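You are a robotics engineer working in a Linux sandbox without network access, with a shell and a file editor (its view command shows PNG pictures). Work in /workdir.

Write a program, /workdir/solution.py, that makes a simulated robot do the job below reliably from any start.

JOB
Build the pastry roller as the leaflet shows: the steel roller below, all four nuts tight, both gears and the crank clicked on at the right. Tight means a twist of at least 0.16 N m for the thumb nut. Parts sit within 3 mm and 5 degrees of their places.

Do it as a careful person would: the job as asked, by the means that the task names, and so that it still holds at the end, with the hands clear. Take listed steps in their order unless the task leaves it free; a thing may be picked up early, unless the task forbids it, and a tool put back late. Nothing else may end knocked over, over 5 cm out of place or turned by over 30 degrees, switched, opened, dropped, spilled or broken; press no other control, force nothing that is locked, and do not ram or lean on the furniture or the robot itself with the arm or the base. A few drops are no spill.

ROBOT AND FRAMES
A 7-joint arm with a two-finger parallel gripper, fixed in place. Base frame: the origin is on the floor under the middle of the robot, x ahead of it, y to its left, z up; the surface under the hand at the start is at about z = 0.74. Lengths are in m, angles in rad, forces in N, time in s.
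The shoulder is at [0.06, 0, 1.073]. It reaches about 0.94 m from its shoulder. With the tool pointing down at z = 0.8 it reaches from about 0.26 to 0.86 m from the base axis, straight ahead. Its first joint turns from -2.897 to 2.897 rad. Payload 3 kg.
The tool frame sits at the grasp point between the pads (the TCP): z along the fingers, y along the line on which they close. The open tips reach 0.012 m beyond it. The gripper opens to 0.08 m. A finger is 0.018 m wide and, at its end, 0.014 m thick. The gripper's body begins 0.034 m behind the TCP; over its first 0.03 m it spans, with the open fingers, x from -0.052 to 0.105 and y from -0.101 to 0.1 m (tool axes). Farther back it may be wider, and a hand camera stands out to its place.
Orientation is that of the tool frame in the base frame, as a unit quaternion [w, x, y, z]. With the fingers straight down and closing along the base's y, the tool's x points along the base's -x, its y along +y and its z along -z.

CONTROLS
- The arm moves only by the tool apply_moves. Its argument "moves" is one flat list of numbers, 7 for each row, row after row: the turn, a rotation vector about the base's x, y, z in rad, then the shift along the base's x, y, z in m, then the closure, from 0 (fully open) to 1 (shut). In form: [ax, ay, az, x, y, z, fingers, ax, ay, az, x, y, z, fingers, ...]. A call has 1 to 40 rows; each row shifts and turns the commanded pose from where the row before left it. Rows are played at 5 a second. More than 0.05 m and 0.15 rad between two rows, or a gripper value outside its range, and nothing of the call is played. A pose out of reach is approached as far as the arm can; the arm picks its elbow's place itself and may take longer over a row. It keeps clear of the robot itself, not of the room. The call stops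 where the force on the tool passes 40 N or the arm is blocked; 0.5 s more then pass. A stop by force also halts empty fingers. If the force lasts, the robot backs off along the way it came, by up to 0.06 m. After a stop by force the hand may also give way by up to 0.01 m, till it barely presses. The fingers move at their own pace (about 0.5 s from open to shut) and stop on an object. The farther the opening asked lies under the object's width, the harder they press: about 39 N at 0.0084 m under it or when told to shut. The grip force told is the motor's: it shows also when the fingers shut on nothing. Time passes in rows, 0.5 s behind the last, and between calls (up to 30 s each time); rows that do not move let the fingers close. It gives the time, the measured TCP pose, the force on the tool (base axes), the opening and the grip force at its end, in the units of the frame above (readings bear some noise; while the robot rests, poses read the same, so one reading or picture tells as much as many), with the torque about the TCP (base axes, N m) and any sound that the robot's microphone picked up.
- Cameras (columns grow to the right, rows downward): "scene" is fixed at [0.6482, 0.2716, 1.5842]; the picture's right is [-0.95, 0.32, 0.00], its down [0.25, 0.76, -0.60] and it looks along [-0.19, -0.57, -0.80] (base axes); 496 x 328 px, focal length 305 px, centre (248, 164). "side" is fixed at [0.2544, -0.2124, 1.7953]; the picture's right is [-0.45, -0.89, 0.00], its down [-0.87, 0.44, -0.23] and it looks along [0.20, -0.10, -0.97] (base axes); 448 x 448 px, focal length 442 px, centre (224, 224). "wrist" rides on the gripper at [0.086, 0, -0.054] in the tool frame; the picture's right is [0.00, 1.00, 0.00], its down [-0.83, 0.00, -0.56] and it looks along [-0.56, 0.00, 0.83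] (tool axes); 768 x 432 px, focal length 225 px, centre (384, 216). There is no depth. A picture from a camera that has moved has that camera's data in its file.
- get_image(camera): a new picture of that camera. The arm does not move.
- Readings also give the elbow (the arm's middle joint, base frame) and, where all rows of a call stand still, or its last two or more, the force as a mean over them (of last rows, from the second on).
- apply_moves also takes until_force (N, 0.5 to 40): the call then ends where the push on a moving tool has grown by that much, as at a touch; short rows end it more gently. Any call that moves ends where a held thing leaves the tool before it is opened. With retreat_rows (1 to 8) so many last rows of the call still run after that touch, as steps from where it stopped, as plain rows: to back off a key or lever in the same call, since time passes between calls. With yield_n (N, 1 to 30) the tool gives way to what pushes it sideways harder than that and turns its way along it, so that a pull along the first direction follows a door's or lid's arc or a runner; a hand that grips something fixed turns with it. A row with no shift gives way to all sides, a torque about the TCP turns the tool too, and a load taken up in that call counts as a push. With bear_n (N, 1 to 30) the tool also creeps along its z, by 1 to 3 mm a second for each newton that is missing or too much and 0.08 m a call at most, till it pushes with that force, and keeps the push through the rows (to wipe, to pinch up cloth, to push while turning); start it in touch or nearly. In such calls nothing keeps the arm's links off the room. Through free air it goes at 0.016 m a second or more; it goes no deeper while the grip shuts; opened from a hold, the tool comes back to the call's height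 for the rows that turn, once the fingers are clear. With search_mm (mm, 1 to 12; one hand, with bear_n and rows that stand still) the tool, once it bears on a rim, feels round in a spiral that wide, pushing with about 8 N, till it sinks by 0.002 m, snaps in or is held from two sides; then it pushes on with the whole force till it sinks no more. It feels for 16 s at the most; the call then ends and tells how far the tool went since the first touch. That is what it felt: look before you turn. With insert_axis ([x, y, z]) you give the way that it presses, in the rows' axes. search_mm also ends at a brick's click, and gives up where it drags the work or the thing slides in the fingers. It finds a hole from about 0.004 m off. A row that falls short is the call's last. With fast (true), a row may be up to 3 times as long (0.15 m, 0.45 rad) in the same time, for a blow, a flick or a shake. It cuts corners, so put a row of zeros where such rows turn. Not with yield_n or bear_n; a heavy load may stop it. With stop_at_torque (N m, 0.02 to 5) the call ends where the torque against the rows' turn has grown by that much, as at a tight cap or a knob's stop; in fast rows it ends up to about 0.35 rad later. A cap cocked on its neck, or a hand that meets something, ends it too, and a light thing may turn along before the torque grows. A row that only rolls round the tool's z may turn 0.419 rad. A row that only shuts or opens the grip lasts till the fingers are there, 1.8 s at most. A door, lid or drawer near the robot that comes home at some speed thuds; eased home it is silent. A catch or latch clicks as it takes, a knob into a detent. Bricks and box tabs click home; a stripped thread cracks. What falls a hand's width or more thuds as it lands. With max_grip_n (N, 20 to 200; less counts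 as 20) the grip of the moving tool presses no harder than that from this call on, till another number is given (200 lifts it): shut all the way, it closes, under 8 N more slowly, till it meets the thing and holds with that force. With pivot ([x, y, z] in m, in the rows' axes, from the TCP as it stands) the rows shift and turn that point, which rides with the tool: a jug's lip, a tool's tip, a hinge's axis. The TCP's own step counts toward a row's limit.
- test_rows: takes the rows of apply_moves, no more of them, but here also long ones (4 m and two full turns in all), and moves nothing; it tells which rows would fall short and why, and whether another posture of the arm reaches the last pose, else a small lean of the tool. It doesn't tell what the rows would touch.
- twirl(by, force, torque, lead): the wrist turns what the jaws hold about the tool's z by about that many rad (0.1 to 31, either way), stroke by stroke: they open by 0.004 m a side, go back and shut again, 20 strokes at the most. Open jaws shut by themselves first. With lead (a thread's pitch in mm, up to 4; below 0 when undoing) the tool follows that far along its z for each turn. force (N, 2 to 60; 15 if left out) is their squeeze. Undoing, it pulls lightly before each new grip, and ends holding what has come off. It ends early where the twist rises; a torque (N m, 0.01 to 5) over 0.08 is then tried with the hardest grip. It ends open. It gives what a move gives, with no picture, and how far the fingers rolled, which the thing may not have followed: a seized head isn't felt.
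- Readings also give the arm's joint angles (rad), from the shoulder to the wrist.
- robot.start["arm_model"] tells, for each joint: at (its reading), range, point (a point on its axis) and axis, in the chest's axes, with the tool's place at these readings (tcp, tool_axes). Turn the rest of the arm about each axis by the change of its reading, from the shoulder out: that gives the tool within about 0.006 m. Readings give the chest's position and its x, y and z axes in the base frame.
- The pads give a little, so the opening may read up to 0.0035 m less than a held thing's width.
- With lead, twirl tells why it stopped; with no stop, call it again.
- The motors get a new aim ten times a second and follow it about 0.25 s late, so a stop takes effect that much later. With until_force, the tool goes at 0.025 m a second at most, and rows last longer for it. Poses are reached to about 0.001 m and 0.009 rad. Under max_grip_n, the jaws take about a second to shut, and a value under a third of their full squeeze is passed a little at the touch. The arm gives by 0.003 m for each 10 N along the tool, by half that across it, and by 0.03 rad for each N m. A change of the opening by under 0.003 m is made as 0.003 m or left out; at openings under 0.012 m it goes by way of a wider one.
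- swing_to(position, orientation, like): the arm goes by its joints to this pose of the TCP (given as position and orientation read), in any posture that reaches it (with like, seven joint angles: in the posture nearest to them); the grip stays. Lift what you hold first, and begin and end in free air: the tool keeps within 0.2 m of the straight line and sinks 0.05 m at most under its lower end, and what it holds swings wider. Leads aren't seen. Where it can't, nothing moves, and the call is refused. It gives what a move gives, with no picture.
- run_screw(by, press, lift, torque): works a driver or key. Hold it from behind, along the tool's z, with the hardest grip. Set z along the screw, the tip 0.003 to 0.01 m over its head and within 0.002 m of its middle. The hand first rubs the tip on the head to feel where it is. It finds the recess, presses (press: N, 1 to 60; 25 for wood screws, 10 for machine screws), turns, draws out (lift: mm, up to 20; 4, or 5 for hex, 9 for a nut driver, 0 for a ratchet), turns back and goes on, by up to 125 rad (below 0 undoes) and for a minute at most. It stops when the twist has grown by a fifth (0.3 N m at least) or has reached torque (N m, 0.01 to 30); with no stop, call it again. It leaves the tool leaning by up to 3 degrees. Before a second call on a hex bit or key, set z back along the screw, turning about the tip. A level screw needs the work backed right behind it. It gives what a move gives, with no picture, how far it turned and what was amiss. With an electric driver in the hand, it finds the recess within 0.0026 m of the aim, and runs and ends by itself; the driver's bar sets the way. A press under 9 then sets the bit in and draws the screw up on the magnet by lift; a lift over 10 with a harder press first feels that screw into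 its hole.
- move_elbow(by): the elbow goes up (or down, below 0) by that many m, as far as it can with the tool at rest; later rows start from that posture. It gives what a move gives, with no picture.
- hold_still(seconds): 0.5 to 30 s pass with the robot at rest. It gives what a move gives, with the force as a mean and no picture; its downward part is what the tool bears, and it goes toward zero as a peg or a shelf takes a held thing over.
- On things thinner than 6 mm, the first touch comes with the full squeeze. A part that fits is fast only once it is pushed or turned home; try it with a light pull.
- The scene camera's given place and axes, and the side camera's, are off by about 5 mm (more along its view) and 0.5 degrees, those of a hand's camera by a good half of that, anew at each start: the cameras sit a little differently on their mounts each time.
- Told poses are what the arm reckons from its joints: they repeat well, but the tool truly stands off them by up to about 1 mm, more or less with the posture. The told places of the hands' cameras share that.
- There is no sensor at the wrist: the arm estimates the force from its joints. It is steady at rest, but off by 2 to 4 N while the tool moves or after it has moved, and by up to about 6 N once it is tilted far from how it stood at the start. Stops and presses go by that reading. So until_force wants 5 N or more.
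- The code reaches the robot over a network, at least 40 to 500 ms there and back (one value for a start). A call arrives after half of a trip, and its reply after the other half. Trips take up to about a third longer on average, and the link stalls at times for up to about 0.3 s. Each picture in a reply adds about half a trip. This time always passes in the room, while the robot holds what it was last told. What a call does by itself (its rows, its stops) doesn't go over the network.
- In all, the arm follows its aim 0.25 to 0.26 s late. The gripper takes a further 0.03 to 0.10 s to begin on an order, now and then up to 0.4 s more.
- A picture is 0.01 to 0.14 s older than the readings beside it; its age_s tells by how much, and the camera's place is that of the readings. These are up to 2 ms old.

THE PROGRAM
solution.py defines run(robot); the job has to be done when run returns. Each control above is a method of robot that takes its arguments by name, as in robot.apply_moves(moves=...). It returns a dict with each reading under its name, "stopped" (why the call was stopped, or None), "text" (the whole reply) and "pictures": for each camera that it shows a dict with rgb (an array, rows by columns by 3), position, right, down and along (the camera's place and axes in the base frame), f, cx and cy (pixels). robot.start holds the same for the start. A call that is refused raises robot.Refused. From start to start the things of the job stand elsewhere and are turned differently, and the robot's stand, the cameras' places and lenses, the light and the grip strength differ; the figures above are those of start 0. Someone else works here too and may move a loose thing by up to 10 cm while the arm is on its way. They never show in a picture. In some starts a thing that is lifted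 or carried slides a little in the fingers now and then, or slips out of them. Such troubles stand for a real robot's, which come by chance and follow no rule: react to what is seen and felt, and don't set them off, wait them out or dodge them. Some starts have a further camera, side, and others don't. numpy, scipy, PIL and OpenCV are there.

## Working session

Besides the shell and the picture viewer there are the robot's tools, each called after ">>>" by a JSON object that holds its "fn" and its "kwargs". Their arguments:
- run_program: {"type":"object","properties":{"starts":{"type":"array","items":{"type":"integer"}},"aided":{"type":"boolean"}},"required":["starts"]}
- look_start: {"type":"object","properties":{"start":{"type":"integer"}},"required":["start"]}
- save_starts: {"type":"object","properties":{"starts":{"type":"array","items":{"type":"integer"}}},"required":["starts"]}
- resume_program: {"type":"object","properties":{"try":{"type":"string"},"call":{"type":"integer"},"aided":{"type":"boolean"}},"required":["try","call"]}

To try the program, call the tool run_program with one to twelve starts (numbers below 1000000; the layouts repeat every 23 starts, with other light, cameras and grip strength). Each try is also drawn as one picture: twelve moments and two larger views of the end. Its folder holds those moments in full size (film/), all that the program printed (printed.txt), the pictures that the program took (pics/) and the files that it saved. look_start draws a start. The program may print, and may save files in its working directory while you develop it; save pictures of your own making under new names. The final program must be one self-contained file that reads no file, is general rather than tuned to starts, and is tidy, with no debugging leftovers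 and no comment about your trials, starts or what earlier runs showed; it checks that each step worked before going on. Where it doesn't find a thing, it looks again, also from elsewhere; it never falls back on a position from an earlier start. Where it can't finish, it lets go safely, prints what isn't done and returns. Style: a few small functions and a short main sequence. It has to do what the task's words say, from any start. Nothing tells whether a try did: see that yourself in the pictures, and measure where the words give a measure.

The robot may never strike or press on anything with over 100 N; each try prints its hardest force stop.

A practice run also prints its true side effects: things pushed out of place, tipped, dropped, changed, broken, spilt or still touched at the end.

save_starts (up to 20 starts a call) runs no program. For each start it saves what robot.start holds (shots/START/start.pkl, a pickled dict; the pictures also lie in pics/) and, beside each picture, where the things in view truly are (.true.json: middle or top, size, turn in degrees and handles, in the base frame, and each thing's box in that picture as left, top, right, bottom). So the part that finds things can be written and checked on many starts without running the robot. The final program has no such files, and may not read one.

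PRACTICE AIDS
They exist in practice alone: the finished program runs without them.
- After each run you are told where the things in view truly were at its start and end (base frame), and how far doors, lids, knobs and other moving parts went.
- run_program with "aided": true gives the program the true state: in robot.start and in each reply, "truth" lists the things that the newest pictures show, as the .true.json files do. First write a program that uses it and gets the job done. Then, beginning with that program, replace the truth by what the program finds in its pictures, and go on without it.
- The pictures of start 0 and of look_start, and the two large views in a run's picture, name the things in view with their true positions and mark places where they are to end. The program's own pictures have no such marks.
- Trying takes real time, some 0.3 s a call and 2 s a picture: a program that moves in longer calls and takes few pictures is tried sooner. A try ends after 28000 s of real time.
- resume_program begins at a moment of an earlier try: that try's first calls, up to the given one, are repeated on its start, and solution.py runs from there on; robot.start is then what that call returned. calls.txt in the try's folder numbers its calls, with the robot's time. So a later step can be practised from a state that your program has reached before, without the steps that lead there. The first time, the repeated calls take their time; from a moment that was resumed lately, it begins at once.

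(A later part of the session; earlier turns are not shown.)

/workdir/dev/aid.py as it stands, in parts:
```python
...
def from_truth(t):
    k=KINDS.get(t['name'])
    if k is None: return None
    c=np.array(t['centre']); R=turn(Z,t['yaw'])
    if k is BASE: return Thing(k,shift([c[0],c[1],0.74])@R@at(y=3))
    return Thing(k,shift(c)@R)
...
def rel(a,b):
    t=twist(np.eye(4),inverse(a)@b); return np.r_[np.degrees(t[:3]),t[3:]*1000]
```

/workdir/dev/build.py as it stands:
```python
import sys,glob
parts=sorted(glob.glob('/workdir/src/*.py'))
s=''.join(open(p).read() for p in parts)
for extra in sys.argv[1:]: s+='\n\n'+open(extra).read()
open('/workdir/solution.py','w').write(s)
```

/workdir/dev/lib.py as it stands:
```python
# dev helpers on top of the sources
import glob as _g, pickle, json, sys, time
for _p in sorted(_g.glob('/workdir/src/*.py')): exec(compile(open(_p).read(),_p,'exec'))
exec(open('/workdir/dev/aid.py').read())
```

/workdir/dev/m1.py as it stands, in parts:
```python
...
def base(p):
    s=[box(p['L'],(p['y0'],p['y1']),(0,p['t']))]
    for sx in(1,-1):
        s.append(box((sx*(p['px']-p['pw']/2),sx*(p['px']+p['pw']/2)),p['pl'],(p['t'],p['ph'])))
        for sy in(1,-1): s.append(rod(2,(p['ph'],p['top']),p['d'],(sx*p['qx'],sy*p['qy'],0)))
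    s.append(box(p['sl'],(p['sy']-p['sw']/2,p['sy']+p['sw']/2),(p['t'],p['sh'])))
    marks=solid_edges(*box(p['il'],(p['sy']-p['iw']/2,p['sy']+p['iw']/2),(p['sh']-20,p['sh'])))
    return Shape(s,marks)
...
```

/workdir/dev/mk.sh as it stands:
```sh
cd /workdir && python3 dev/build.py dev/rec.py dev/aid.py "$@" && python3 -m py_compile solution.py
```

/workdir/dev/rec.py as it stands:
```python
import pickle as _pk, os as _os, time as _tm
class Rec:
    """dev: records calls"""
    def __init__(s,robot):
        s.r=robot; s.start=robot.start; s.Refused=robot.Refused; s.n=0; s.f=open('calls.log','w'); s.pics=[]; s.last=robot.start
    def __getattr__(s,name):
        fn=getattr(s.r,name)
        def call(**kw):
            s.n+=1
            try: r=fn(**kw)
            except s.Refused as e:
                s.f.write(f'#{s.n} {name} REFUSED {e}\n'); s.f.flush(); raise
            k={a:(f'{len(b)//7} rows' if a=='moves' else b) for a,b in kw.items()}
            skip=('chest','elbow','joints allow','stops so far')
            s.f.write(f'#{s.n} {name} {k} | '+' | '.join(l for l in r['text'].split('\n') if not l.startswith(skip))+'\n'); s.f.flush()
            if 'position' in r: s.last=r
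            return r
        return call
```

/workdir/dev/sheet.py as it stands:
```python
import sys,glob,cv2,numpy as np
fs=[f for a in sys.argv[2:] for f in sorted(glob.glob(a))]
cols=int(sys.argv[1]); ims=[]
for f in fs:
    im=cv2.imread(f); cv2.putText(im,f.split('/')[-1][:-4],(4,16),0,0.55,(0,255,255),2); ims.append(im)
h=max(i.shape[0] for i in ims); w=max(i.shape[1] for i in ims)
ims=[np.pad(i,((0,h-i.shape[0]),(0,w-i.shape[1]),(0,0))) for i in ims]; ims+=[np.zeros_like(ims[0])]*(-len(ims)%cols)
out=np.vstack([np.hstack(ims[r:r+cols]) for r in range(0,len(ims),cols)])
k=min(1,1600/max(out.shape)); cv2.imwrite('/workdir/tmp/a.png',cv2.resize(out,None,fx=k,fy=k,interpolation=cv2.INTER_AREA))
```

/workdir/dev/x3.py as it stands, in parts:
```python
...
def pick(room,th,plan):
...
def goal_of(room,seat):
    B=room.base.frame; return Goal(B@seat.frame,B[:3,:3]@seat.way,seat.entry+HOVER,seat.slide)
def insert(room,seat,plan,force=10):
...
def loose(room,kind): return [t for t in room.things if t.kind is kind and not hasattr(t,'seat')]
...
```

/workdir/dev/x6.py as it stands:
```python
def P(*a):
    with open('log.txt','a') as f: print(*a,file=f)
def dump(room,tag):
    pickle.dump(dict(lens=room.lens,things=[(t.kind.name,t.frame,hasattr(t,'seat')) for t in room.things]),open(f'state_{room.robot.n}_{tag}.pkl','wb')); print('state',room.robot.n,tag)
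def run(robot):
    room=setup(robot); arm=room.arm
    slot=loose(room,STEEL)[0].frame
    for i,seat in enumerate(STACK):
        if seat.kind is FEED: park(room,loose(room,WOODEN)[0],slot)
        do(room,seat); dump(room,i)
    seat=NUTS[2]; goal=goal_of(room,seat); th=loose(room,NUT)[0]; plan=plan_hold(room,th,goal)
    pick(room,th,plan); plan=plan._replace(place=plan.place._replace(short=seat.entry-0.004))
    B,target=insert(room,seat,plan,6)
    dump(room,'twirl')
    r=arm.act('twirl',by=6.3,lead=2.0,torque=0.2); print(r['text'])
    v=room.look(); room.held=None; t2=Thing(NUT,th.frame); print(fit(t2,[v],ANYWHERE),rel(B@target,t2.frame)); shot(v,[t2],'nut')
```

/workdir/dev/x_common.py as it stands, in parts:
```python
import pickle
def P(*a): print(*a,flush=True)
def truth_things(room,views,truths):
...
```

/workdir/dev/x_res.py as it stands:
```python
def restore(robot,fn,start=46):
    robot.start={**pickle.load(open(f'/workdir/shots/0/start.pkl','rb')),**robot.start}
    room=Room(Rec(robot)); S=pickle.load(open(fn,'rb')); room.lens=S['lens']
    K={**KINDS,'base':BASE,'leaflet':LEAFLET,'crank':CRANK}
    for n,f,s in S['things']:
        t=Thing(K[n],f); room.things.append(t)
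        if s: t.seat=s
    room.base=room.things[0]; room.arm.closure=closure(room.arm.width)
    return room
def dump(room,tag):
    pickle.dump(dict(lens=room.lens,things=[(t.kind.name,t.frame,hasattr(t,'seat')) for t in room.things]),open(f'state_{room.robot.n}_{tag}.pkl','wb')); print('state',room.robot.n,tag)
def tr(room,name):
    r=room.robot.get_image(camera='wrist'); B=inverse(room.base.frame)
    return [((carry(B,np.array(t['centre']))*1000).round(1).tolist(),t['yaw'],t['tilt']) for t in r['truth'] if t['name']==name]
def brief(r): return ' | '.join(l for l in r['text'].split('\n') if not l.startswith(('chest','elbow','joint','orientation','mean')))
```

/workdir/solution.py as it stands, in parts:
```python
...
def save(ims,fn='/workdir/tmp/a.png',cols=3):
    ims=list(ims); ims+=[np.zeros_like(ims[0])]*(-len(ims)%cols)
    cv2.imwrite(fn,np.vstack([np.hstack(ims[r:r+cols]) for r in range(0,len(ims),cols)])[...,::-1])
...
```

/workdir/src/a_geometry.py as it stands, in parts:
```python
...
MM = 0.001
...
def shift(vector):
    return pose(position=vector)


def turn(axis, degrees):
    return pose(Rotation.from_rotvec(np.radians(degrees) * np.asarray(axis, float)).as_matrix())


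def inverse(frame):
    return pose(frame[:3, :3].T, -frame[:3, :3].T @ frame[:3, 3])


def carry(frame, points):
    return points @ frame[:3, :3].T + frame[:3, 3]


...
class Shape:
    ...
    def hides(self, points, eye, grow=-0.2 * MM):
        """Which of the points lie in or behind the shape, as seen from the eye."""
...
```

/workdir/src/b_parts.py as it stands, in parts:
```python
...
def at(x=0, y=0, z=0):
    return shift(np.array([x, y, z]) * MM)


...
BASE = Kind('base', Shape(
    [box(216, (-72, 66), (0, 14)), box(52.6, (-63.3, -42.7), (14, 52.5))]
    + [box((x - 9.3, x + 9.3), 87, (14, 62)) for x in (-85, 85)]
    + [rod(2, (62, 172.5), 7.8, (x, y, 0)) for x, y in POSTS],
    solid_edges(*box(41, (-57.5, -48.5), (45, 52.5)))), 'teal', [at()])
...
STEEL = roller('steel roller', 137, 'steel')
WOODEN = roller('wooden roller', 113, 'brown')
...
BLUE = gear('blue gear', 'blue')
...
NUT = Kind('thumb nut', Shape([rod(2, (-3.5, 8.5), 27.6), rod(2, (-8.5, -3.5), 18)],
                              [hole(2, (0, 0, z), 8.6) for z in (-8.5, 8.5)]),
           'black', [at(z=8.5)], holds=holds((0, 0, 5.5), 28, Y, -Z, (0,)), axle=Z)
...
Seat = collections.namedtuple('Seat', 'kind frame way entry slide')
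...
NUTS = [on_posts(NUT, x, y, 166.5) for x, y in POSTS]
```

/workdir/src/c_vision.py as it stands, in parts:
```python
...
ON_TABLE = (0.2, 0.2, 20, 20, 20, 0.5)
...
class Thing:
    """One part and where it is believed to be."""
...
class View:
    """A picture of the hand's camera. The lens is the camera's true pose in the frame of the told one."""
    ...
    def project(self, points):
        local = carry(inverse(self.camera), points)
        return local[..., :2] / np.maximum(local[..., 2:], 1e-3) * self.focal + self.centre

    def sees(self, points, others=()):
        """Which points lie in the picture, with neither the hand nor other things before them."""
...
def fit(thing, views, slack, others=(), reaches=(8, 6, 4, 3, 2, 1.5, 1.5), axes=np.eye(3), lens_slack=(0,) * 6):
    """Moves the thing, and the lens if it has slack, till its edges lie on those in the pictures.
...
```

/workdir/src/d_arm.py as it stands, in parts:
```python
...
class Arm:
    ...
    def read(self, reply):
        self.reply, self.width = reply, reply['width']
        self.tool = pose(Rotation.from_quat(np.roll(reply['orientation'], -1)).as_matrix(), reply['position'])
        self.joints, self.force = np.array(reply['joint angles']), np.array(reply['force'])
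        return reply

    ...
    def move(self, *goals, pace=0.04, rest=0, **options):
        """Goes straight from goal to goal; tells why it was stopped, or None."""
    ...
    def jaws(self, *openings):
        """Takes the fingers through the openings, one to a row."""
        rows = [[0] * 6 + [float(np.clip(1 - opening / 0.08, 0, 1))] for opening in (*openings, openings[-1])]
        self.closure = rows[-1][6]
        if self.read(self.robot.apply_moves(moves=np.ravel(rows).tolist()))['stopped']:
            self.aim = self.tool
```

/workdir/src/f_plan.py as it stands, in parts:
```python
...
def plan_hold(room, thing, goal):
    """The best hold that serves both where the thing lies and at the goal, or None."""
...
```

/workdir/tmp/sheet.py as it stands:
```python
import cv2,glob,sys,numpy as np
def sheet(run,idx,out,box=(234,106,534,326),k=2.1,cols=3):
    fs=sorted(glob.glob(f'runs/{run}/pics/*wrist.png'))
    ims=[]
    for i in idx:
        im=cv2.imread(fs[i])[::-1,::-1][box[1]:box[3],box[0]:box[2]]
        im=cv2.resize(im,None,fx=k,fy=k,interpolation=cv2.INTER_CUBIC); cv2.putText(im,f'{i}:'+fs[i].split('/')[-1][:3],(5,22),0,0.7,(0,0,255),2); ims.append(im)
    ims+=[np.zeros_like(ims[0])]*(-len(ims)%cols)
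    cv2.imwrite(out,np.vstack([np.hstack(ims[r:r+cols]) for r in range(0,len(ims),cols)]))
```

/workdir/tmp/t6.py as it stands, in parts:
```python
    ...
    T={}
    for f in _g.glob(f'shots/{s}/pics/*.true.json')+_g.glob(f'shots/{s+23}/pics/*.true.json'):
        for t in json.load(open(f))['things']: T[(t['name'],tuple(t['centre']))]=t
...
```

```bash
cd /workdir; cat > dev/x7.py <<'EOF'
def run(robot):
    room=restore(robot,'/workdir/runs/018_start46/state_235_twirl.pkl'); arm=room.arm
    arm.jaws(0.035,0.03,0.025,0,0); t0=np.array(arm.reply['torque'])
    for i in range(7):
        arm.move(arm.aim@turn(Z,1.0),rest=2); print(i,(np.array(arm.reply['torque'])-t0).round(2),round(np.degrees(np.arctan2(arm.tool[1,0],arm.tool[0,0])),1),tr(room,'thumb nut')[:1])
    arm.jaws(0.04); arm.move(shift(0.05*Z)@arm.aim)
    nut=[t for t in room.things if t.kind is NUT and t.frame[2,3]>0.85][0]; nut.frame=room.base.frame@NUTS[2].frame
    th=loose(room,BLUE)[0]; seat=Seat(BLUE,at(100,0,125),-X,20*MM,0)
    plan=plan_hold(room,th,goal_of(room,seat)); print(plan.cost,rel(np.eye(4),plan.hold.frame),rel(room.base.frame,plan.place.tool))
    pick(room,th,plan); print('picked',room.robot.n)
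    B,target=insert(room,seat,plan,6); print(brief(arm.reply)); print(tr(room,'blue gear'))
    dump(room,'gear')
    pickle.dump((room.in_hand,plan.place.tool,B,target),open('g.pkl','wb'))
EOF
sed -i 's/^def P(\*a): print(\*a,flush=True)/def P(*a): print(*a,flush=True)/' dev/x_common.py; sh dev/mk.sh dev/x_common.py dev/x3.py dev/x_res.py dev/x7.py; tail -2 runs/019_start46/calls.txt
```

```text
249 546.5 s twirl
250 546.7 s get_image
```

>>> {"fn": "resume_program", "kwargs": {"try": "019_start46", "call": 250, "aided": true}}

```text
start 46: the program ran to its end; ended at 583 s after 33 calls; force stops 0; side effects: pr blue is still touched; picture: runs/020_start46/film.png
truly, at the start (base frame, m): roller base middle [0.518, -0.404, 0.826], turned -135.0 degrees; bottom bearing middle [0.612, -0.235, 0.751], turned -64.0 degrees; bottom bearing middle [0.826, -0.346, 0.751], turned 141.0 degrees; double bearing middle [0.66, -0.309, 0.761], turned -87.0 degrees; double bearing middle [0.765, -0.385, 0.761], turned -140.0 degrees; bearing cover middle [0.67, -0.144, 0.752], turned -119.0 degrees; bearing cover middle [0.672, 0.018, 0.752], turned -148.0 degrees; steel roller middle [0.367, -0.251, 0.768], turned 136.0 degrees; wooden roller middle [0.427, -0.292, 0.768], turned 136.0 degrees; feed table middle [0.805, -0.229, 0.792], turned 11.0 degrees; cross bar middle [0.542, -0.062, 0.756], turned -135.0 degrees; cross bar middle [0.579, -0.099, 0.756], turned -135.0 degrees; yellow gear middle [0.212, -0.531, 0.768], turned 133.0 degrees; blue gear middle [0.174, -0.566, 0.768], turned 133.0 degrees; thumb nut middle [0.288, -0.392, 0.748], turned 125.0 degrees; thumb nut middle [0.209, -0.427, 0.748], turned -31.0 degrees
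truly, at the end (base frame, m): roller base middle [0.518, -0.404, 0.826], turned -135.0 degrees; bottom bearing middle [0.58, -0.347, 0.813], turned -135.0 degrees; bottom bearing middle [0.46, -0.467, 0.813], turned 45.0 degrees; double bearing middle [0.581, -0.346, 0.845], turned -135.0 degrees; double bearing middle [0.46, -0.467, 0.845], turned -135.0 degrees; bearing cover middle [0.58, -0.346, 0.877], turned -135.0 degrees; bearing cover middle [0.46, -0.467, 0.877], turned 45.0 degrees; steel roller middle [0.506, -0.421, 0.824], turned 135.0 degrees; wooden roller middle [0.515, -0.412, 0.865], turned 135.0 degrees; feed table middle [0.482, -0.369, 0.806], turned 45.0 degrees; cross bar middle [0.499, -0.385, 0.893], turned -135.0 degrees; cross bar middle [0.541, -0.427, 0.893], turned -135.0 degrees; yellow gear middle [0.212, -0.531, 0.768], turned 133.0 degrees; blue gear middle [0.436, -0.491, 0.865], turned 146.0 degrees; thumb nut middle [0.438, -0.445, 0.906], turned -51.0 degrees; thumb nut middle [0.209, -0.427, 0.748], turned -31.0 degrees
0 [ 0.03 -0.07  0.31] 57.6 [([85.2, -30.1, 166.4], -47.0, 0)]
1 [ 0.03 -0.17  0.39] 56.5 [([85.2, -30.1, 166.4], -48.0, 0)]
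2 [0.03 0.09 0.44] 55.4 [([85.2, -30.1, 166.4], -49.0, 0)]
3 [0.12 0.05 0.41] 54.7 [([85.2, -30.1, 166.4], -50.0, 0)]
4 [0.3  0.01 0.44] 53.7 [([85.2, -30.1, 165.4], -51.0, 0)]
5 [ 0.26 -0.08  0.58] 52.9 [([85.2, -30.1, 165.4], -51.0, 0)]
6 [-0.02 -0.15  0.44] 52.1 [([85.2, -30.1, 165.4], -51.0, 0)]
2.9234025462580355 [  -0.  -130.    -0.     9.5    0.     3. ] [   0.  -130.    -0.   109.5   -0.   128. ]
 relook 0.67 [-0.    0.01  0.87 -1.41  0.3   0.02]
 at None [ 0.04 -0.07  0.2   0.35  0.26  0.54]
 width 0.0398 39.0 [ 0.1  1.  -1.8] None
 lift None [ 0.3  0.8 -2.1]
  lifted held 0.96 [-0.6  1.   0.6  0.7 -0.  -1.3] base 0 [0. 0. 0. 0. 0. 0.] bias [-0.9 -0.3 -0.6]
picked 24
  hover held 0.9 [ 0.  -0.  -0.   0.1 -0.1 -0. ] base 0.64 [-0.   0.   0.1 -1.4  0.5 -0.5] bias [-0.3 -0.7 -1.2]
  b14 held 0.92 [-0.   0.   0.   0.2  0.1 -0.1] base 0 [0. 0. 0. 0. 0. 0.] bias [-0.3 -0.3 -0.8]
   err [-0.1  0.  -0.1  0.3  0.3 -0.2]
  b4 held 0.96 [ 0.   0.  -0.  -0.2 -0.   0.2] base 0 [0. 0. 0. 0. 0. 0.] bias [ 0.  -0.4 -0.6]
   err [-0.2  0.1 -0.1  0.1 -0.3 -0.5]
  in held 0.93 [-0.1 -0.1  0.1 -0.1  0.  -0. ] base 0.75 [0.  0.  0.  0.3 0.1 0.1] bias [-0.3 -1.  -0.6]
  in True [-1.8 -1.4 -0.3] [-0.1  0.1 -0.2 16.9  0.1  0.8] short 0.0
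t: 582.1 | position: [0.4319, -0.4956, 0.8671] | force: [-1.8, -1.4, -0.3] | torque: [0.14, 0.08, -0.23] | width: 0.0398 | finger_force: 39.0 | stopped in row 4: the force on the tool changed by as much as was asked; the commanded pose now lies on the row's line, as far along as the tool got
[([119.1, 1.1, 124.4], 146.0, 90)]
state 33 gear
```

```bash
cd /workdir; grep -il "crack\|sound\|heard" runs/020_start46/calls.log; ls runs/020_start46/*.png; python3 dev/sheet.py 2 'runs/020_start46/s0[234]*.png'; tail -2 runs/020_start46/calls.txt
```

```text
runs/020_start46/film.png
runs/020_start46/s01_pre.png
runs/020_start46/s02_lifted.png
runs/020_start46/s03_hover.png
runs/020_start46/s04_in.png
282 582.3 s get_image
283 582.7 s get_image
```

View /workdir/tmp/a.png

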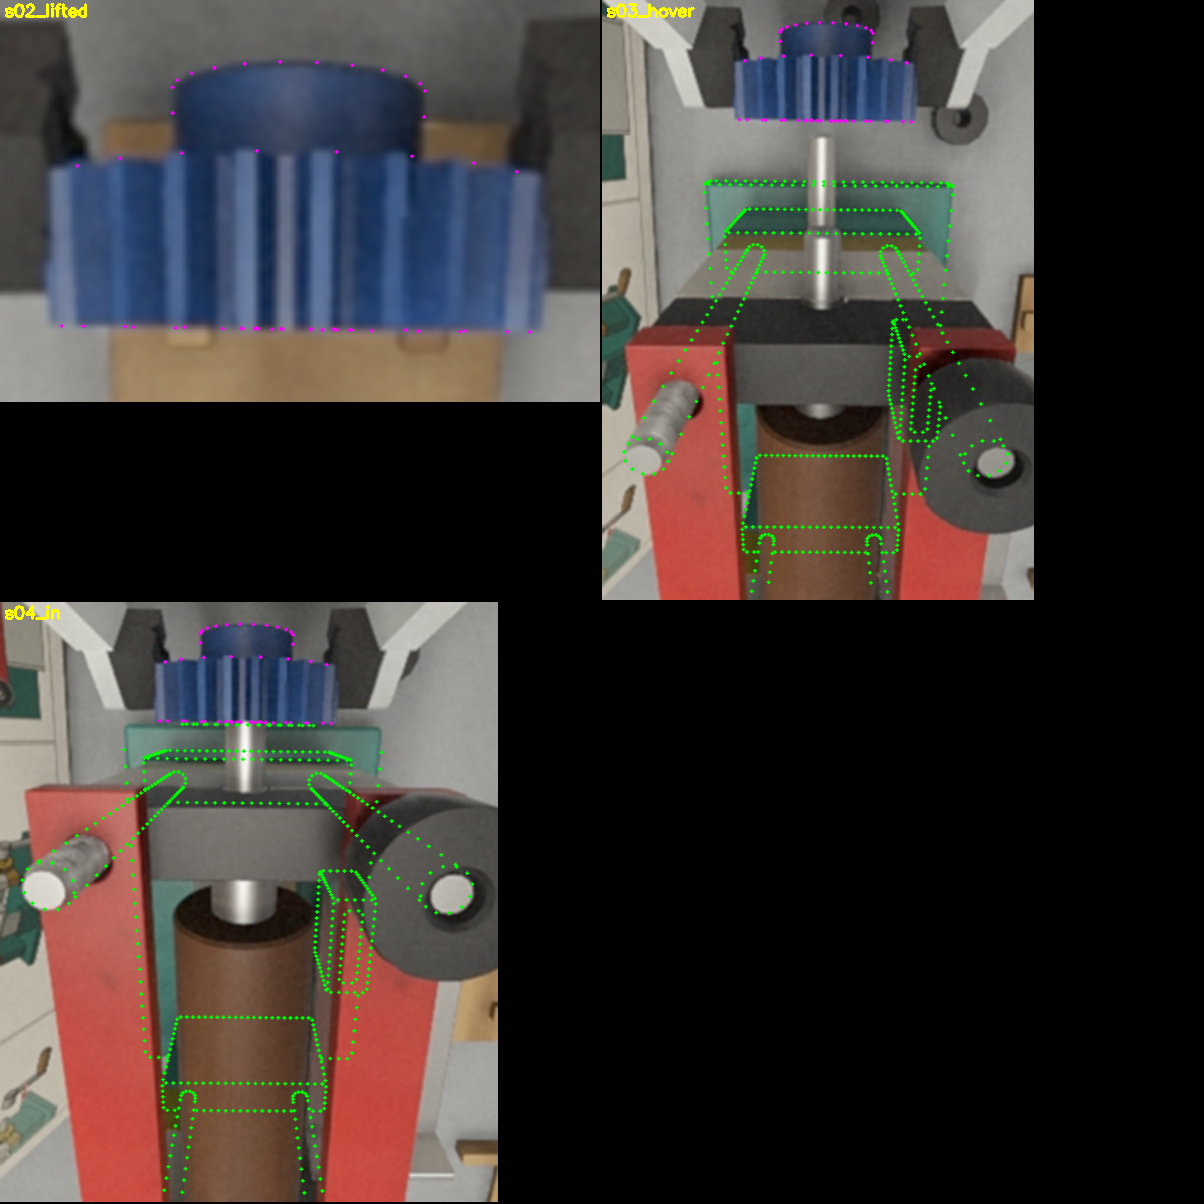

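```bash
cd /workdir; cat > dev/x7.py <<'EOF'
def run(robot):
    room=restore(robot,'/workdir/runs/020_start46/state_33_gear.pkl'); arm=room.arm; arm.closure=1.0
    B=room.base.frame; way=-B[:3,0]
    for i in range(12):
        s=arm.move(shift(0.002*way)@arm.aim,rest=2); r=arm.reply
        x=[l for l in r['text'].split('\n') if not l.startswith(('chest','elbow','joint','orientation','mean','t:','position','force','torque','width','finger'))]
        rr=room.robot.get_image(camera='wrist'); T={t['name']:(carry(inverse(B),np.array(t['centre']))*1000).round(1) for t in rr['truth']}
        print(i,(B[:3,:3].T@arm.force).round(1),(carry(inverse(B),arm.tool[:3,3])*1000).round(1),T.get('blue gear'),T.get('wooden roller'),T.get('roller base'),x)
        if s or abs(arm.force@way)>25: break
EOF
sh dev/mk.sh dev/x_common.py dev/x3.py dev/x_res.py dev/x7.py
```

```text
(no output)
```

>>> {"fn": "resume_program", "kwargs": {"try": "020_start46", "call": 283, "aided": true}}

```text
start 46: the program ran to its end; ended at 603 s after 24 calls; force stops 0; side effects: pr blue is still touched; picture: runs/021_start46/film.png
truly, at the start (base frame, m): roller base middle [0.518, -0.404, 0.826], turned -135.0 degrees; bottom bearing middle [0.612, -0.235, 0.751], turned -64.0 degrees; bottom bearing middle [0.826, -0.346, 0.751], turned 141.0 degrees; double bearing middle [0.66, -0.309, 0.761], turned -87.0 degrees; double bearing middle [0.765, -0.385, 0.761], turned -140.0 degrees; bearing cover middle [0.67, -0.144, 0.752], turned -119.0 degrees; bearing cover middle [0.672, 0.018, 0.752], turned -148.0 degrees; steel roller middle [0.367, -0.251, 0.768], turned 136.0 degrees; wooden roller middle [0.427, -0.292, 0.768], turned 136.0 degrees; feed table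 middle [0.805, -0.229, 0.792], turned 11.0 degrees; cross bar middle [0.542, -0.062, 0.756], turned -135.0 degrees; cross bar middle [0.579, -0.099, 0.756], turned -135.0 degrees; yellow gear middle [0.212, -0.531, 0.768], turned 133.0 degrees; blue gear middle [0.174, -0.566, 0.768], turned 133.0 degrees; thumb nut middle [0.288, -0.392, 0.748], turned 125.0 degrees; thumb nut middle [0.209, -0.427, 0.748], turned -31.0 degrees
truly, at the end (base frame, m): roller base middle [0.518, -0.404, 0.826], turned -135.0 degrees; bottom bearing middle [0.58, -0.347, 0.813], turned -135.0 degrees; bottom bearing middle [0.46, -0.467, 0.813], turned 45.0 degrees; double bearing middle [0.581, -0.346, 0.845], turned -135.0 degrees; bearing cover middle [0.58, -0.346, 0.878], turned -135.0 degrees; bearing cover middle [0.46, -0.467, 0.877], turned 45.0 degrees; steel roller middle [0.506, -0.421, 0.824], turned 135.0 degrees; wooden roller middle [0.515, -0.412, 0.865], turned 135.0 degrees; feed table middle [0.482, -0.369, 0.806], turned 45.0 degrees; cross bar middle [0.499, -0.385, 0.894], turned -135.0 degrees; cross bar middle [0.541, -0.427, 0.894], turned -135.0 degrees; yellow gear middle [0.212, -0.531, 0.768], turned 133.0 degrees; blue gear middle [0.447, -0.48, 0.865], turned 136.0 degrees; thumb nut middle [0.438, -0.445, 0.906], turned -51.0 degrees; thumb nut middle [0.209, -0.427, 0.748], turned -31.0 degrees; thumb nut middle [0.368, -0.457, 0.748], turned 136.0 degrees
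0 [ 4.4 -0.9  0.7] [125.3   1.2 126.7] [119.1   1.1 124.4] [  7.4   1.1 124.4] [-0.4 -2.3 85.4] []
1 [1.9 0.1 1.5] [121.3   1.2 126.7] [116.3   1.1 124.4] [  7.4   1.1 124.4] [-0.4 -2.3 85.4] []
2 [ 1.3 -1.   1.2] [119.1   1.2 126.6] [113.5   1.1 124.4] [  7.4   1.1 124.4] [-0.4 -2.3 85.4] []
3 [1.7 0.7 0.9] [117.7   0.9 126.7] [112.1   1.1 124.4] [  7.4   1.1 124.4] [-0.4 -2.3 85.4] []
4 [0.5 0.9 1.2] [115.3   1.  126.6] [109.2   1.1 124.4] [  7.4   1.1 124.4] [-0.4 -2.3 85.4] []
5 [ 1.  -0.4  0.6] [113.    1.3 126.5] [107.8   1.1 124.4] [  7.4   1.1 124.4] [-0.4 -2.3 85.4] []
6 [ 2.1 -0.7  2.7] [111.8   1.  126.7] [106.4   1.1 124.4] [  7.4   1.1 124.4] [-0.4 -2.3 85.4] []
7 [ 3.2 -0.8  1.7] [110.    1.  126.6] [105.    1.1 124.4] [  7.4   1.1 124.4] [-0.4 -2.3 85.4] []
8 [ 4.2 -1.7  2.4] [109.3   1.  127. ] [103.6   1.1 124.4] [  7.4   1.1 124.4] [-0.4 -2.3 85.4] ['heard: snap']
9 [ 7.1 -0.5  1.3] [109.2   1.  127. ] [103.6   1.1 124.4] [  7.4   1.1 124.4] [-0.4 -2.3 85.4] []
10 [10.6 -0.4  0.8] [109.2   0.9 127. ] [103.6   1.1 124.4] [  7.4   1.1 124.4] [-0.4 -2.3 85.4] []
11 [13.9 -0.5  0.4] [109.2   0.9 127.1] [103.6   1.1 124.4] [  7.4   1.1 124.4] [-0.4 -2.3 85.4] []
```

```bash
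cd /workdir; cat > tmp/t7.py <<'EOF'
exec(open('/workdir/dev/lib.py').read())
import collections as C
for f in sorted(_g.glob('runs/0*/survey.pkl')):
    S=pickle.load(open(f,'rb')); d={}
    for p,w,T in S:
        for t in T: d[(t['name'],tuple(np.round(t['centre'],2)))]=t
    print(f,len(S),dict(C.Counter(k[0] for k in d)))
    for k,t in d.items():
        if 'crank' in k[0]: print('   ',t)
EOF
python3 tmp/t7.py | cut -c1-420
```

```text
runs/008_start0/survey.pkl 20 {'roller base': 1, 'bottom bearing': 2, 'double bearing': 2, 'bearing cover': 2, 'steel roller': 1, 'wooden roller': 1, 'feed table': 1, 'cross bar': 2, 'yellow gear': 1, 'blue gear': 1, 'thumb nut': 2}
runs/008_start1/survey.pkl 20 {'roller base': 1, 'bottom bearing': 2, 'double bearing': 2, 'bearing cover': 2, 'steel roller': 1, 'wooden roller': 1, 'feed table': 1, 'cross bar': 2, 'yellow gear': 1, 'blue gear': 1, 'thumb nut': 2}
runs/017_start10/survey.pkl 17 {'roller base': 1, 'bottom bearing': 2, 'double bearing': 2, 'bearing cover': 2, 'steel roller': 1, 'wooden roller': 1, 'feed table': 1, 'cross bar': 2, 'yellow gear': 1, 'blue gear': 1, 'thumb nut': 2}
runs/017_start12/survey.pkl 20 {'roller base': 1, 'bottom bearing': 2, 'double bearing': 2, 'bearing cover': 2, 'steel roller': 1, 'wooden roller': 1, 'feed table': 1, 'cross bar': 2, 'yellow gear': 1, 'blue gear': 1, 'thumb nut': 2}
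runs/017_start14/survey.pkl 20 {'roller base': 1, 'bottom bearing': 2, 'double bearing': 2, 'bearing cover': 2, 'steel roller': 1, 'wooden roller': 1, 'feed table': 1, 'cross bar': 2, 'yellow gear': 1, 'blue gear': 1, 'thumb nut': 2}
runs/017_start16/survey.pkl 20 {'roller base': 1, 'bottom bearing': 2, 'double bearing': 2, 'bearing cover': 2, 'steel roller': 1, 'wooden roller': 1, 'feed table': 1, 'cross bar': 2, 'yellow gear': 1, 'blue gear': 1, 'thumb nut': 2}
runs/017_start2/survey.pkl 20 {'roller base': 1, 'bottom bearing': 2, 'double bearing': 2, 'bearing cover': 2, 'steel roller': 1, 'wooden roller': 1, 'feed table': 1, 'cross bar': 2, 'yellow gear': 1, 'blue gear': 1, 'thumb nut': 2}
runs/017_start4/survey.pkl 20 {'roller base': 1, 'bottom bearing': 2, 'double bearing': 2, 'bearing cover': 2, 'steel roller': 1, 'wooden roller': 1, 'feed table': 1, 'cross bar': 2, 'yellow gear': 1, 'blue gear': 1, 'thumb nut': 2}
runs/017_start5/survey.pkl 20 {'roller base': 1, 'bottom bearing': 2, 'double bearing': 2, 'bearing cover': 2, 'steel roller': 1, 'wooden roller': 1, 'feed table': 1, 'cross bar': 2, 'yellow gear': 1, 'blue gear': 1, 'thumb nut': 2}
runs/017_start9/survey.pkl 20 {'roller base': 1, 'bottom bearing': 2, 'double bearing': 2, 'bearing cover': 2, 'steel roller': 1, 'wooden roller': 1, 'feed table': 1, 'cross bar': 2, 'yellow gear': 1, 'blue gear': 1, 'thumb nut': 2}
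```

```bash
cd /workdir
cat > dev/data.py <<'EOF'
exec(open('/workdir/dev/lib.py').read())
def load(f):
    """views (calibrated), base, truth things"""
    S=pickle.load(open(f,'rb'))
    views=[View(p,w,np.eye(4)) for p,w,t in S]
    base=[from_truth(x) for s in S for x in s[2] if x['name']=='roller base'][0]
    near=[v for v in views if np.linalg.norm(v.camera[:3,3]-base.frame[:3,3])<0.43][:8]
    fit(base,near,(0.2,0.2,10,10,10,0.3),lens_slack=(.5,.5,.5,4,4,4))
    lens=inverse(near[0].told)@near[0].camera
    views=[View(p,w,lens) for p,w,t in S]
    out={}
    for s in S:
        for t in s[2]: out[(t['name'],tuple(np.round(t['centre'],2)))]=t
    res=[]
    for t in out.values():
        th=from_truth(t)
        if th is None or th.kind is BASE: continue
        th.truth=t
        near=sorted(views,key=lambda v:np.linalg.norm(v.camera[:3,3]-th.frame[:3,3]))[:5]
        c=[]
        for yaw in ((90,-90) if th.kind.axle is X else (0,)):
          for dx in ((-20,-8,0) if th.kind in (STEEL,WOODEN) else (-4,) if th.kind.axle is X else (0,)):
            t2=Thing(th.kind,th.frame@turn(Z,yaw)@at(dx)); t2.truth=t; c.append((fit(t2,near,ON_TABLE),t2))
        s,t2=max(c,key=lambda a:a[0]); t2.share=s; res.append(t2)
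    return views,base,res
FILES=sorted(_g.glob('/workdir/runs/0*/survey.pkl'))
EOF
cat > tmp/t8.py <<'EOF'
exec(open('/workdir/dev/data.py').read())
import collections as C
st=C.defaultdict(list)
for f in FILES:
    views,base,things=load(f); tabs=[]
    for v in views:
        g=np.stack(np.meshgrid(np.linspace(-.3,.3,31),np.linspace(-.3,.3,31),[0]),-1).reshape(-1,3)+base.frame[:3,3]
        px=v.project(g[v.sees(g)]).astype(int); 
        if len(px)<30: continue
        c=v.image[px[:,1],px[:,0]]; 
        # densest colour
        d=cdist(np.log(c+5),np.log(c+5)); tab=c[(d<0.12).sum(1).argmax()]; tabs.append(tab)
        for th in things+[base]:
            if getattr(th,'share',1)<0.45 or np.linalg.norm(th.frame[:3,3]-v.camera[:3,3])>0.45: continue
            sk=th.kind.shape.skin; eye=carry(inverse(th.frame),v.camera[:3,3]); sk=sk[~th.kind.shape.hides(sk,eye)]
            p=carry(th.frame,sk*0.9); p=p[v.sees(p,[o for o in things+[base] if o is not th])]
            if len(p)<15: continue
            px=v.project(p).round().astype(int); st[th.kind.name].append(np.median(v.image[px[:,1],px[:,0]],0)/tab)
    tabs=np.array(tabs); print(f[-24:-11],tabs.min(0),tabs.max(0),(tabs[:,[0,2]]/tabs[:,1:2]).std(0),[ (t.kind.name,round(t.share,2)) for t in things if t.share<0.5])
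for k,a in st.items():
    a=np.array(a); m=a.max(1); print(f'{k:15s}',len(a),'rgb/max',np.percentile(a/m[:,None],[3,50,97],axis=0).T.round(2).tolist(),'val',np.percentile(m,[3,50,97]).round(2))
EOF
python3 tmp/t8.py
```

```text
ns/008_start0 [124.81 123.92 116.78] [192.88 190.33 183.57] [0.01 0.02] []
ns/008_start1 [133.33 133.24 128.65] [169.97 169.66 162.12] [0.   0.01] [('feed table', np.float64(0.24))]
s/017_start10 [152.25 151.14 148.08] [182.64 182.24 180.32] [0.01 0.01] []
s/017_start12 [145.07 141.73 142.18] [190.16 184.81 187.01] [0.   0.01] []
s/017_start14 [121.75 124.76 126.54] [149.16 153.81 155.12] [0.01 0.  ] [('feed table', np.float64(0.19))]
s/017_start16 [169.57 169.6  160.  ] [216.5  216.5  205.33] [0. 0.] []
ns/017_start2 [133.82 133.19 123.09] [188.03 185.81 175.39] [0.01 0.01] [('feed table', np.float64(0.17))]
ns/017_start4 [150.22 141.95 133.56] [178.4  171.55 162.01] [0.   0.01] []
ns/017_start5 [144.31 145.14 144.59] [175.04 177.34 177.9 ] [0.   0.01] []
ns/017_start9 [137.67 145.38 156.9 ] [187.12 194.76 206.1 ] [0.01 0.01] [('feed table', np.float64(0.26))]
bottom bearing  186 rgb/max [[1.0, 1.0, 1.0], [0.72, 0.77, 0.89], [0.21, 0.34, 0.48]] val [0.46 0.67 1.23]
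steel roller    127 rgb/max [[1.0, 1.0, 1.0], [0.9, 0.97, 1.0], [0.85, 0.93, 0.99]] val [0.62 0.74 0.88]
wooden roller   140 rgb/max [[1.0, 1.0, 1.0], [0.62, 0.64, 0.79], [0.39, 0.43, 0.71]] val [0.43 0.56 0.68]
cross bar       163 rgb/max [[1.0, 1.0, 1.0], [0.28, 0.35, 0.58], [0.25, 0.31, 0.56]] val [0.75 1.02 1.26]
yellow gear     61 rgb/max [[1.0, 1.0, 1.0], [0.74, 0.77, 0.8], [0.15, 0.19, 0.28]] val [0.72 0.85 0.99]
thumb nut       190 rgb/max [[0.96, 1.0, 1.0], [0.95, 0.97, 1.0], [0.93, 0.96, 1.0]] val [0.23 0.4  0.55]
base            135 rgb/max [[0.46, 0.63, 0.73], [1.0, 1.0, 1.0], [0.92, 0.94, 0.97]] val [0.57 0.69 0.79]
double bearing  145 rgb/max [[0.98, 1.0, 1.0], [0.95, 0.98, 1.0], [0.88, 0.93, 0.98]] val [0.47 0.7  1.18]
bearing cover   128 rgb/max [[0.96, 1.0, 1.0], [0.95, 0.98, 1.0], [0.93, 0.98, 1.0]] val [0.17 0.26 0.46]
blue gear       42 rgb/max [[0.42, 0.5, 0.65], [0.58, 0.63, 0.71], [1.0, 1.0, 1.0]] val [0.37 0.49 0.69]
feed table      27 rgb/max [[0.94, 1.0, 1.0], [0.91, 0.98, 1.0], [0.89, 0.96, 1.0]] val [0.67 0.93 1.6 ]
```

```bash
cd /workdir; for d in runs/017_start*; do echo $d $(stat -c %y $d/solution.py | cut -c12-19) $(stat -c %y $d/pics/003_wrist.png | cut -c12-19) $(stat -c %y $d/survey.pkl | cut -c12-19); done; cat > tmp/t9.py <<'EOF'
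exec(open('/workdir/dev/lib.py').read())
import matplotlib
EOF
cat > tmp/t9.py <<'EOF'
exec(open('/workdir/dev/lib.py').read())
ims=[]
col={'roller base':(0,160,160),'bottom bearing':(220,180,0),'double bearing':(255,255,255),'bearing cover':(0,0,0),'steel roller':(180,180,255),'wooden roller':(130,70,20),'feed table':(255,0,255),'cross bar':(255,0,0),'yellow gear':(255,255,0),'blue gear':(0,0,255),'thumb nut':(0,0,0)}
for s in range(23):
    T={}
    for f in _g.glob(f'shots/{s}/pics/*.true.json'):
        for t in json.load(open(f))['things']: T[(t['name'],tuple(t['centre']))]=t
    im=np.full((320,260,3),130,np.uint8); px=lambda p:(int(20+(p[0]+0.1)*200),int(160-p[1]*170*200/170*0.85))
    px=lambda p:(int(50+p[0]*190),int(160-p[1]*190))
    for r in (0.3,0.8): cv2.circle(im,px((0.06,0)),int(r*190),(90,90,90),1)
    odd=[]
    for t in T.values():
        th=from_truth(t)
        if th is None: continue
        f=th.frame@(turn(Z,90) if th.kind.axle is X else np.eye(4))
        cv2.fillConvexPoly(im,cv2.convexHull(np.array([px(p) for p in carry(f,th.kind.shape.corners)])),col[t['name']])
        if t['tilt'] not in (0,90) or (t['tilt']==90 and th.kind.axle is not X): odd.append((t['name'],t['tilt']))
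    cv2.putText(im,str(s),(4,16),0,0.6,(0,255,0),2); ims.append(im)
    if odd: print(s,odd)
save(ims,cols=6)
EOF
python3 tmp/t9.py
```

```text
runs/017_start10 16:28:56 00:00:00 16:29:18
runs/017_start12 16:28:56 00:00:00 16:29:20
runs/017_start14 16:28:57 00:00:00 16:29:21
runs/017_start16 16:29:06 00:00:00 16:29:30
runs/017_start2 16:29:05 00:00:00 16:29:30
runs/017_start4 16:29:06 00:00:00 16:29:28
runs/017_start5 16:29:05 00:00:00 16:29:29
runs/017_start9 16:28:57 00:00:00 16:29:24
1 [('feed table', 81)]
2 [('feed table', 57)]
9 [('feed table', 74)]
14 [('feed table', 68)]
```

View /workdir/tmp/a.png

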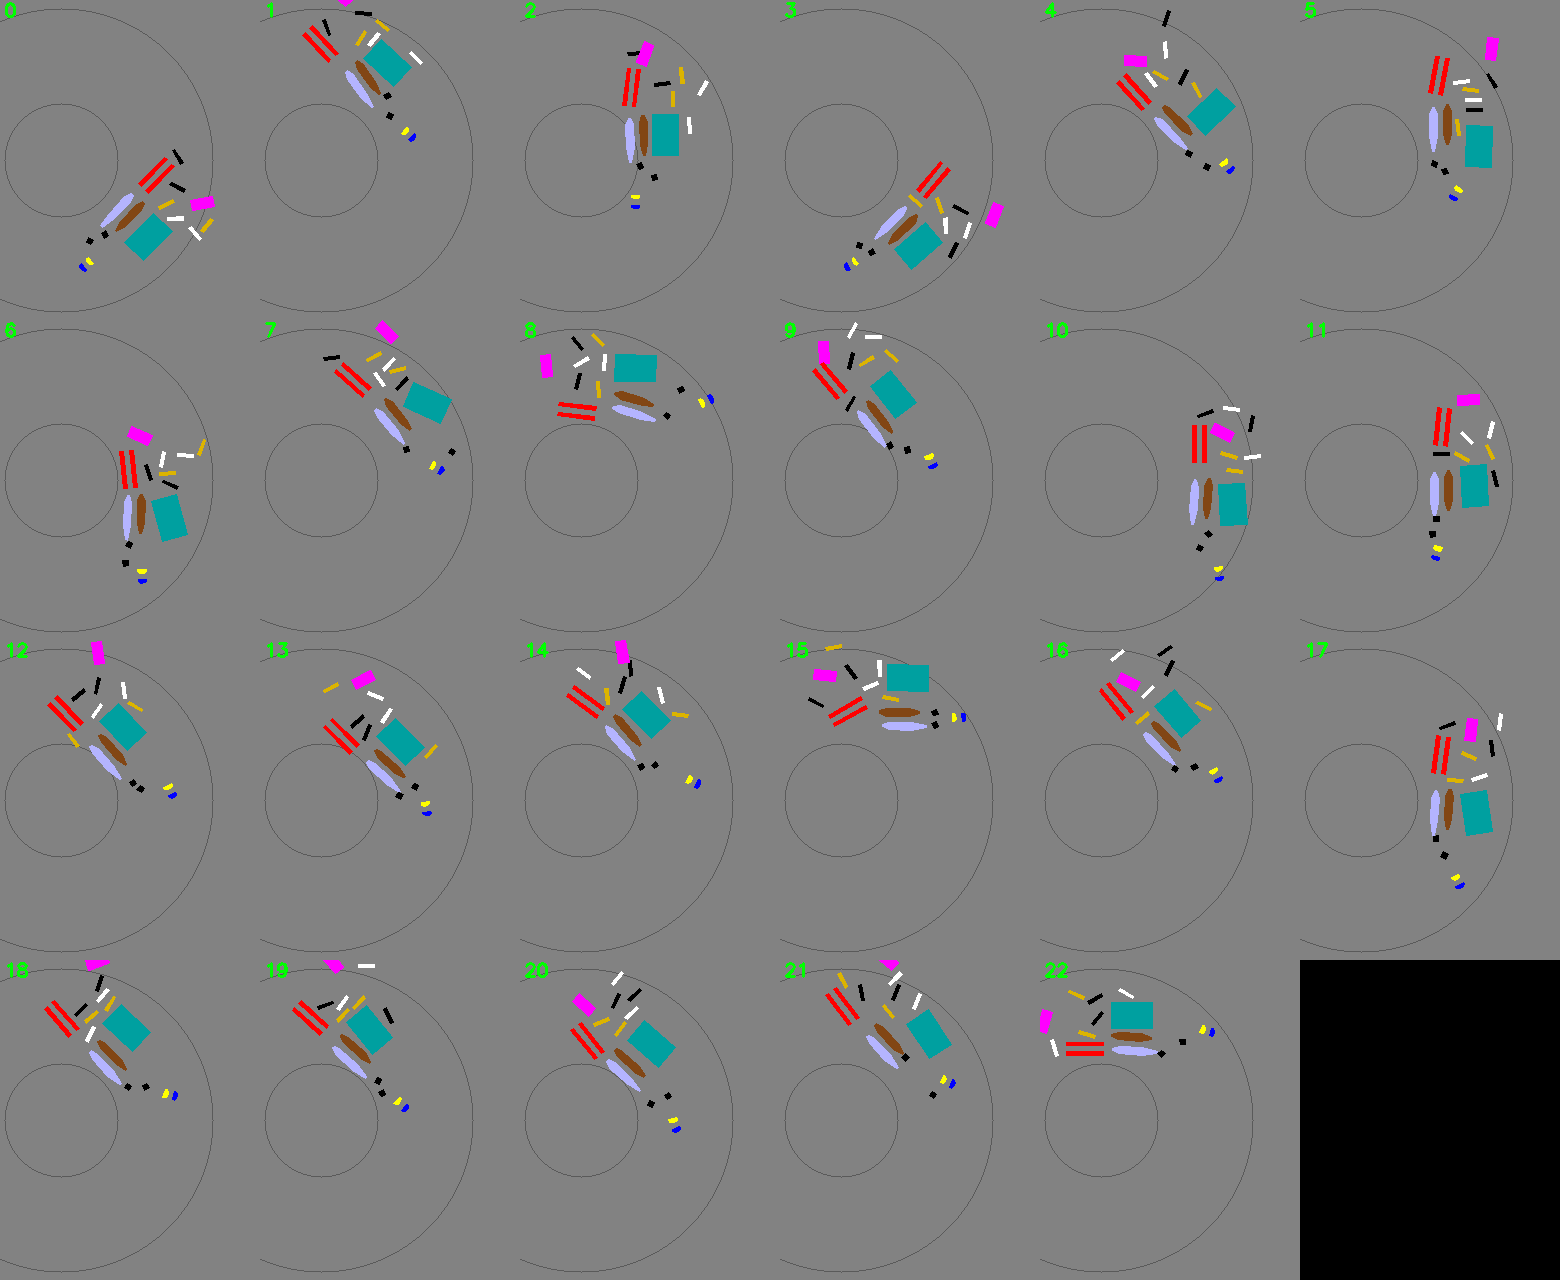

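>>> {"fn": "look_start", "kwargs": {"start": 9}}

```text
t: 0.0
position: [0.237, 0.3419, 1.024]
orientation: [0.0, 0.0, 1.0, 0.0]
force: [0.0, 0.0, 0.0]
torque: [0.0, 0.0, 0.0]
width: 0.08
finger_force: 0.1
joint angles: [1.073, -0.442, 0.019, 2.653, 0.01, 0.932, 1.086]
elbow: [0.0299, -0.0519, 1.394]
chest position: [0.0001, 0.0001, 1.0729]
chest axes: [[1.0, 0.0, 0.0], [0.0, 1.0, 0.0], [0.0, 0.0, 1.0]]
pictures: runs/022_start9/pics/000_scene.png, runs/022_start9/pics/000_wrist.png, runs/022_start9/pics/000_side.png
```

```bash
cd /workdir; python3 -c "
import cv2,numpy as np
a=cv2.imread('runs/022_start9/pics/000_side.png'); b=cv2.imread('runs/022_start9/pics/000_scene.png')
a=cv2.resize(a,None,fx=1.7,fy=1.7,interpolation=cv2.INTER_CUBIC); b=cv2.resize(b,None,fx=1.6,fy=1.6,interpolation=cv2.INTER_CUBIC)
b=np.pad(b,((0,a.shape[0]-b.shape[0]),(0,0),(0,0))); cv2.imwrite('tmp/a.png',np.hstack([a,b]))"; python3 -c "
import json
for s in (4,9,12,18):
  d=json.load(open(f'/workdir/shots/{s}/pics/000_scene.true.json')); print(s,[k for k in d],[ (t['centre'],t['yaw']) for t in d['things'] if t['name']=='roller base'])"
```

```text
4 ['time_s', 'things'] [([0.638, 0.254, 0.826], -136.0)]
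9 ['time_s', 'things'] [([0.333, 0.449, 0.826], 129.0)]
12 ['time_s', 'things'] [([0.384, 0.384, 0.826], 134.0)]
18 ['time_s', 'things'] [([0.404, 0.484, 0.826], 136.0)]
```

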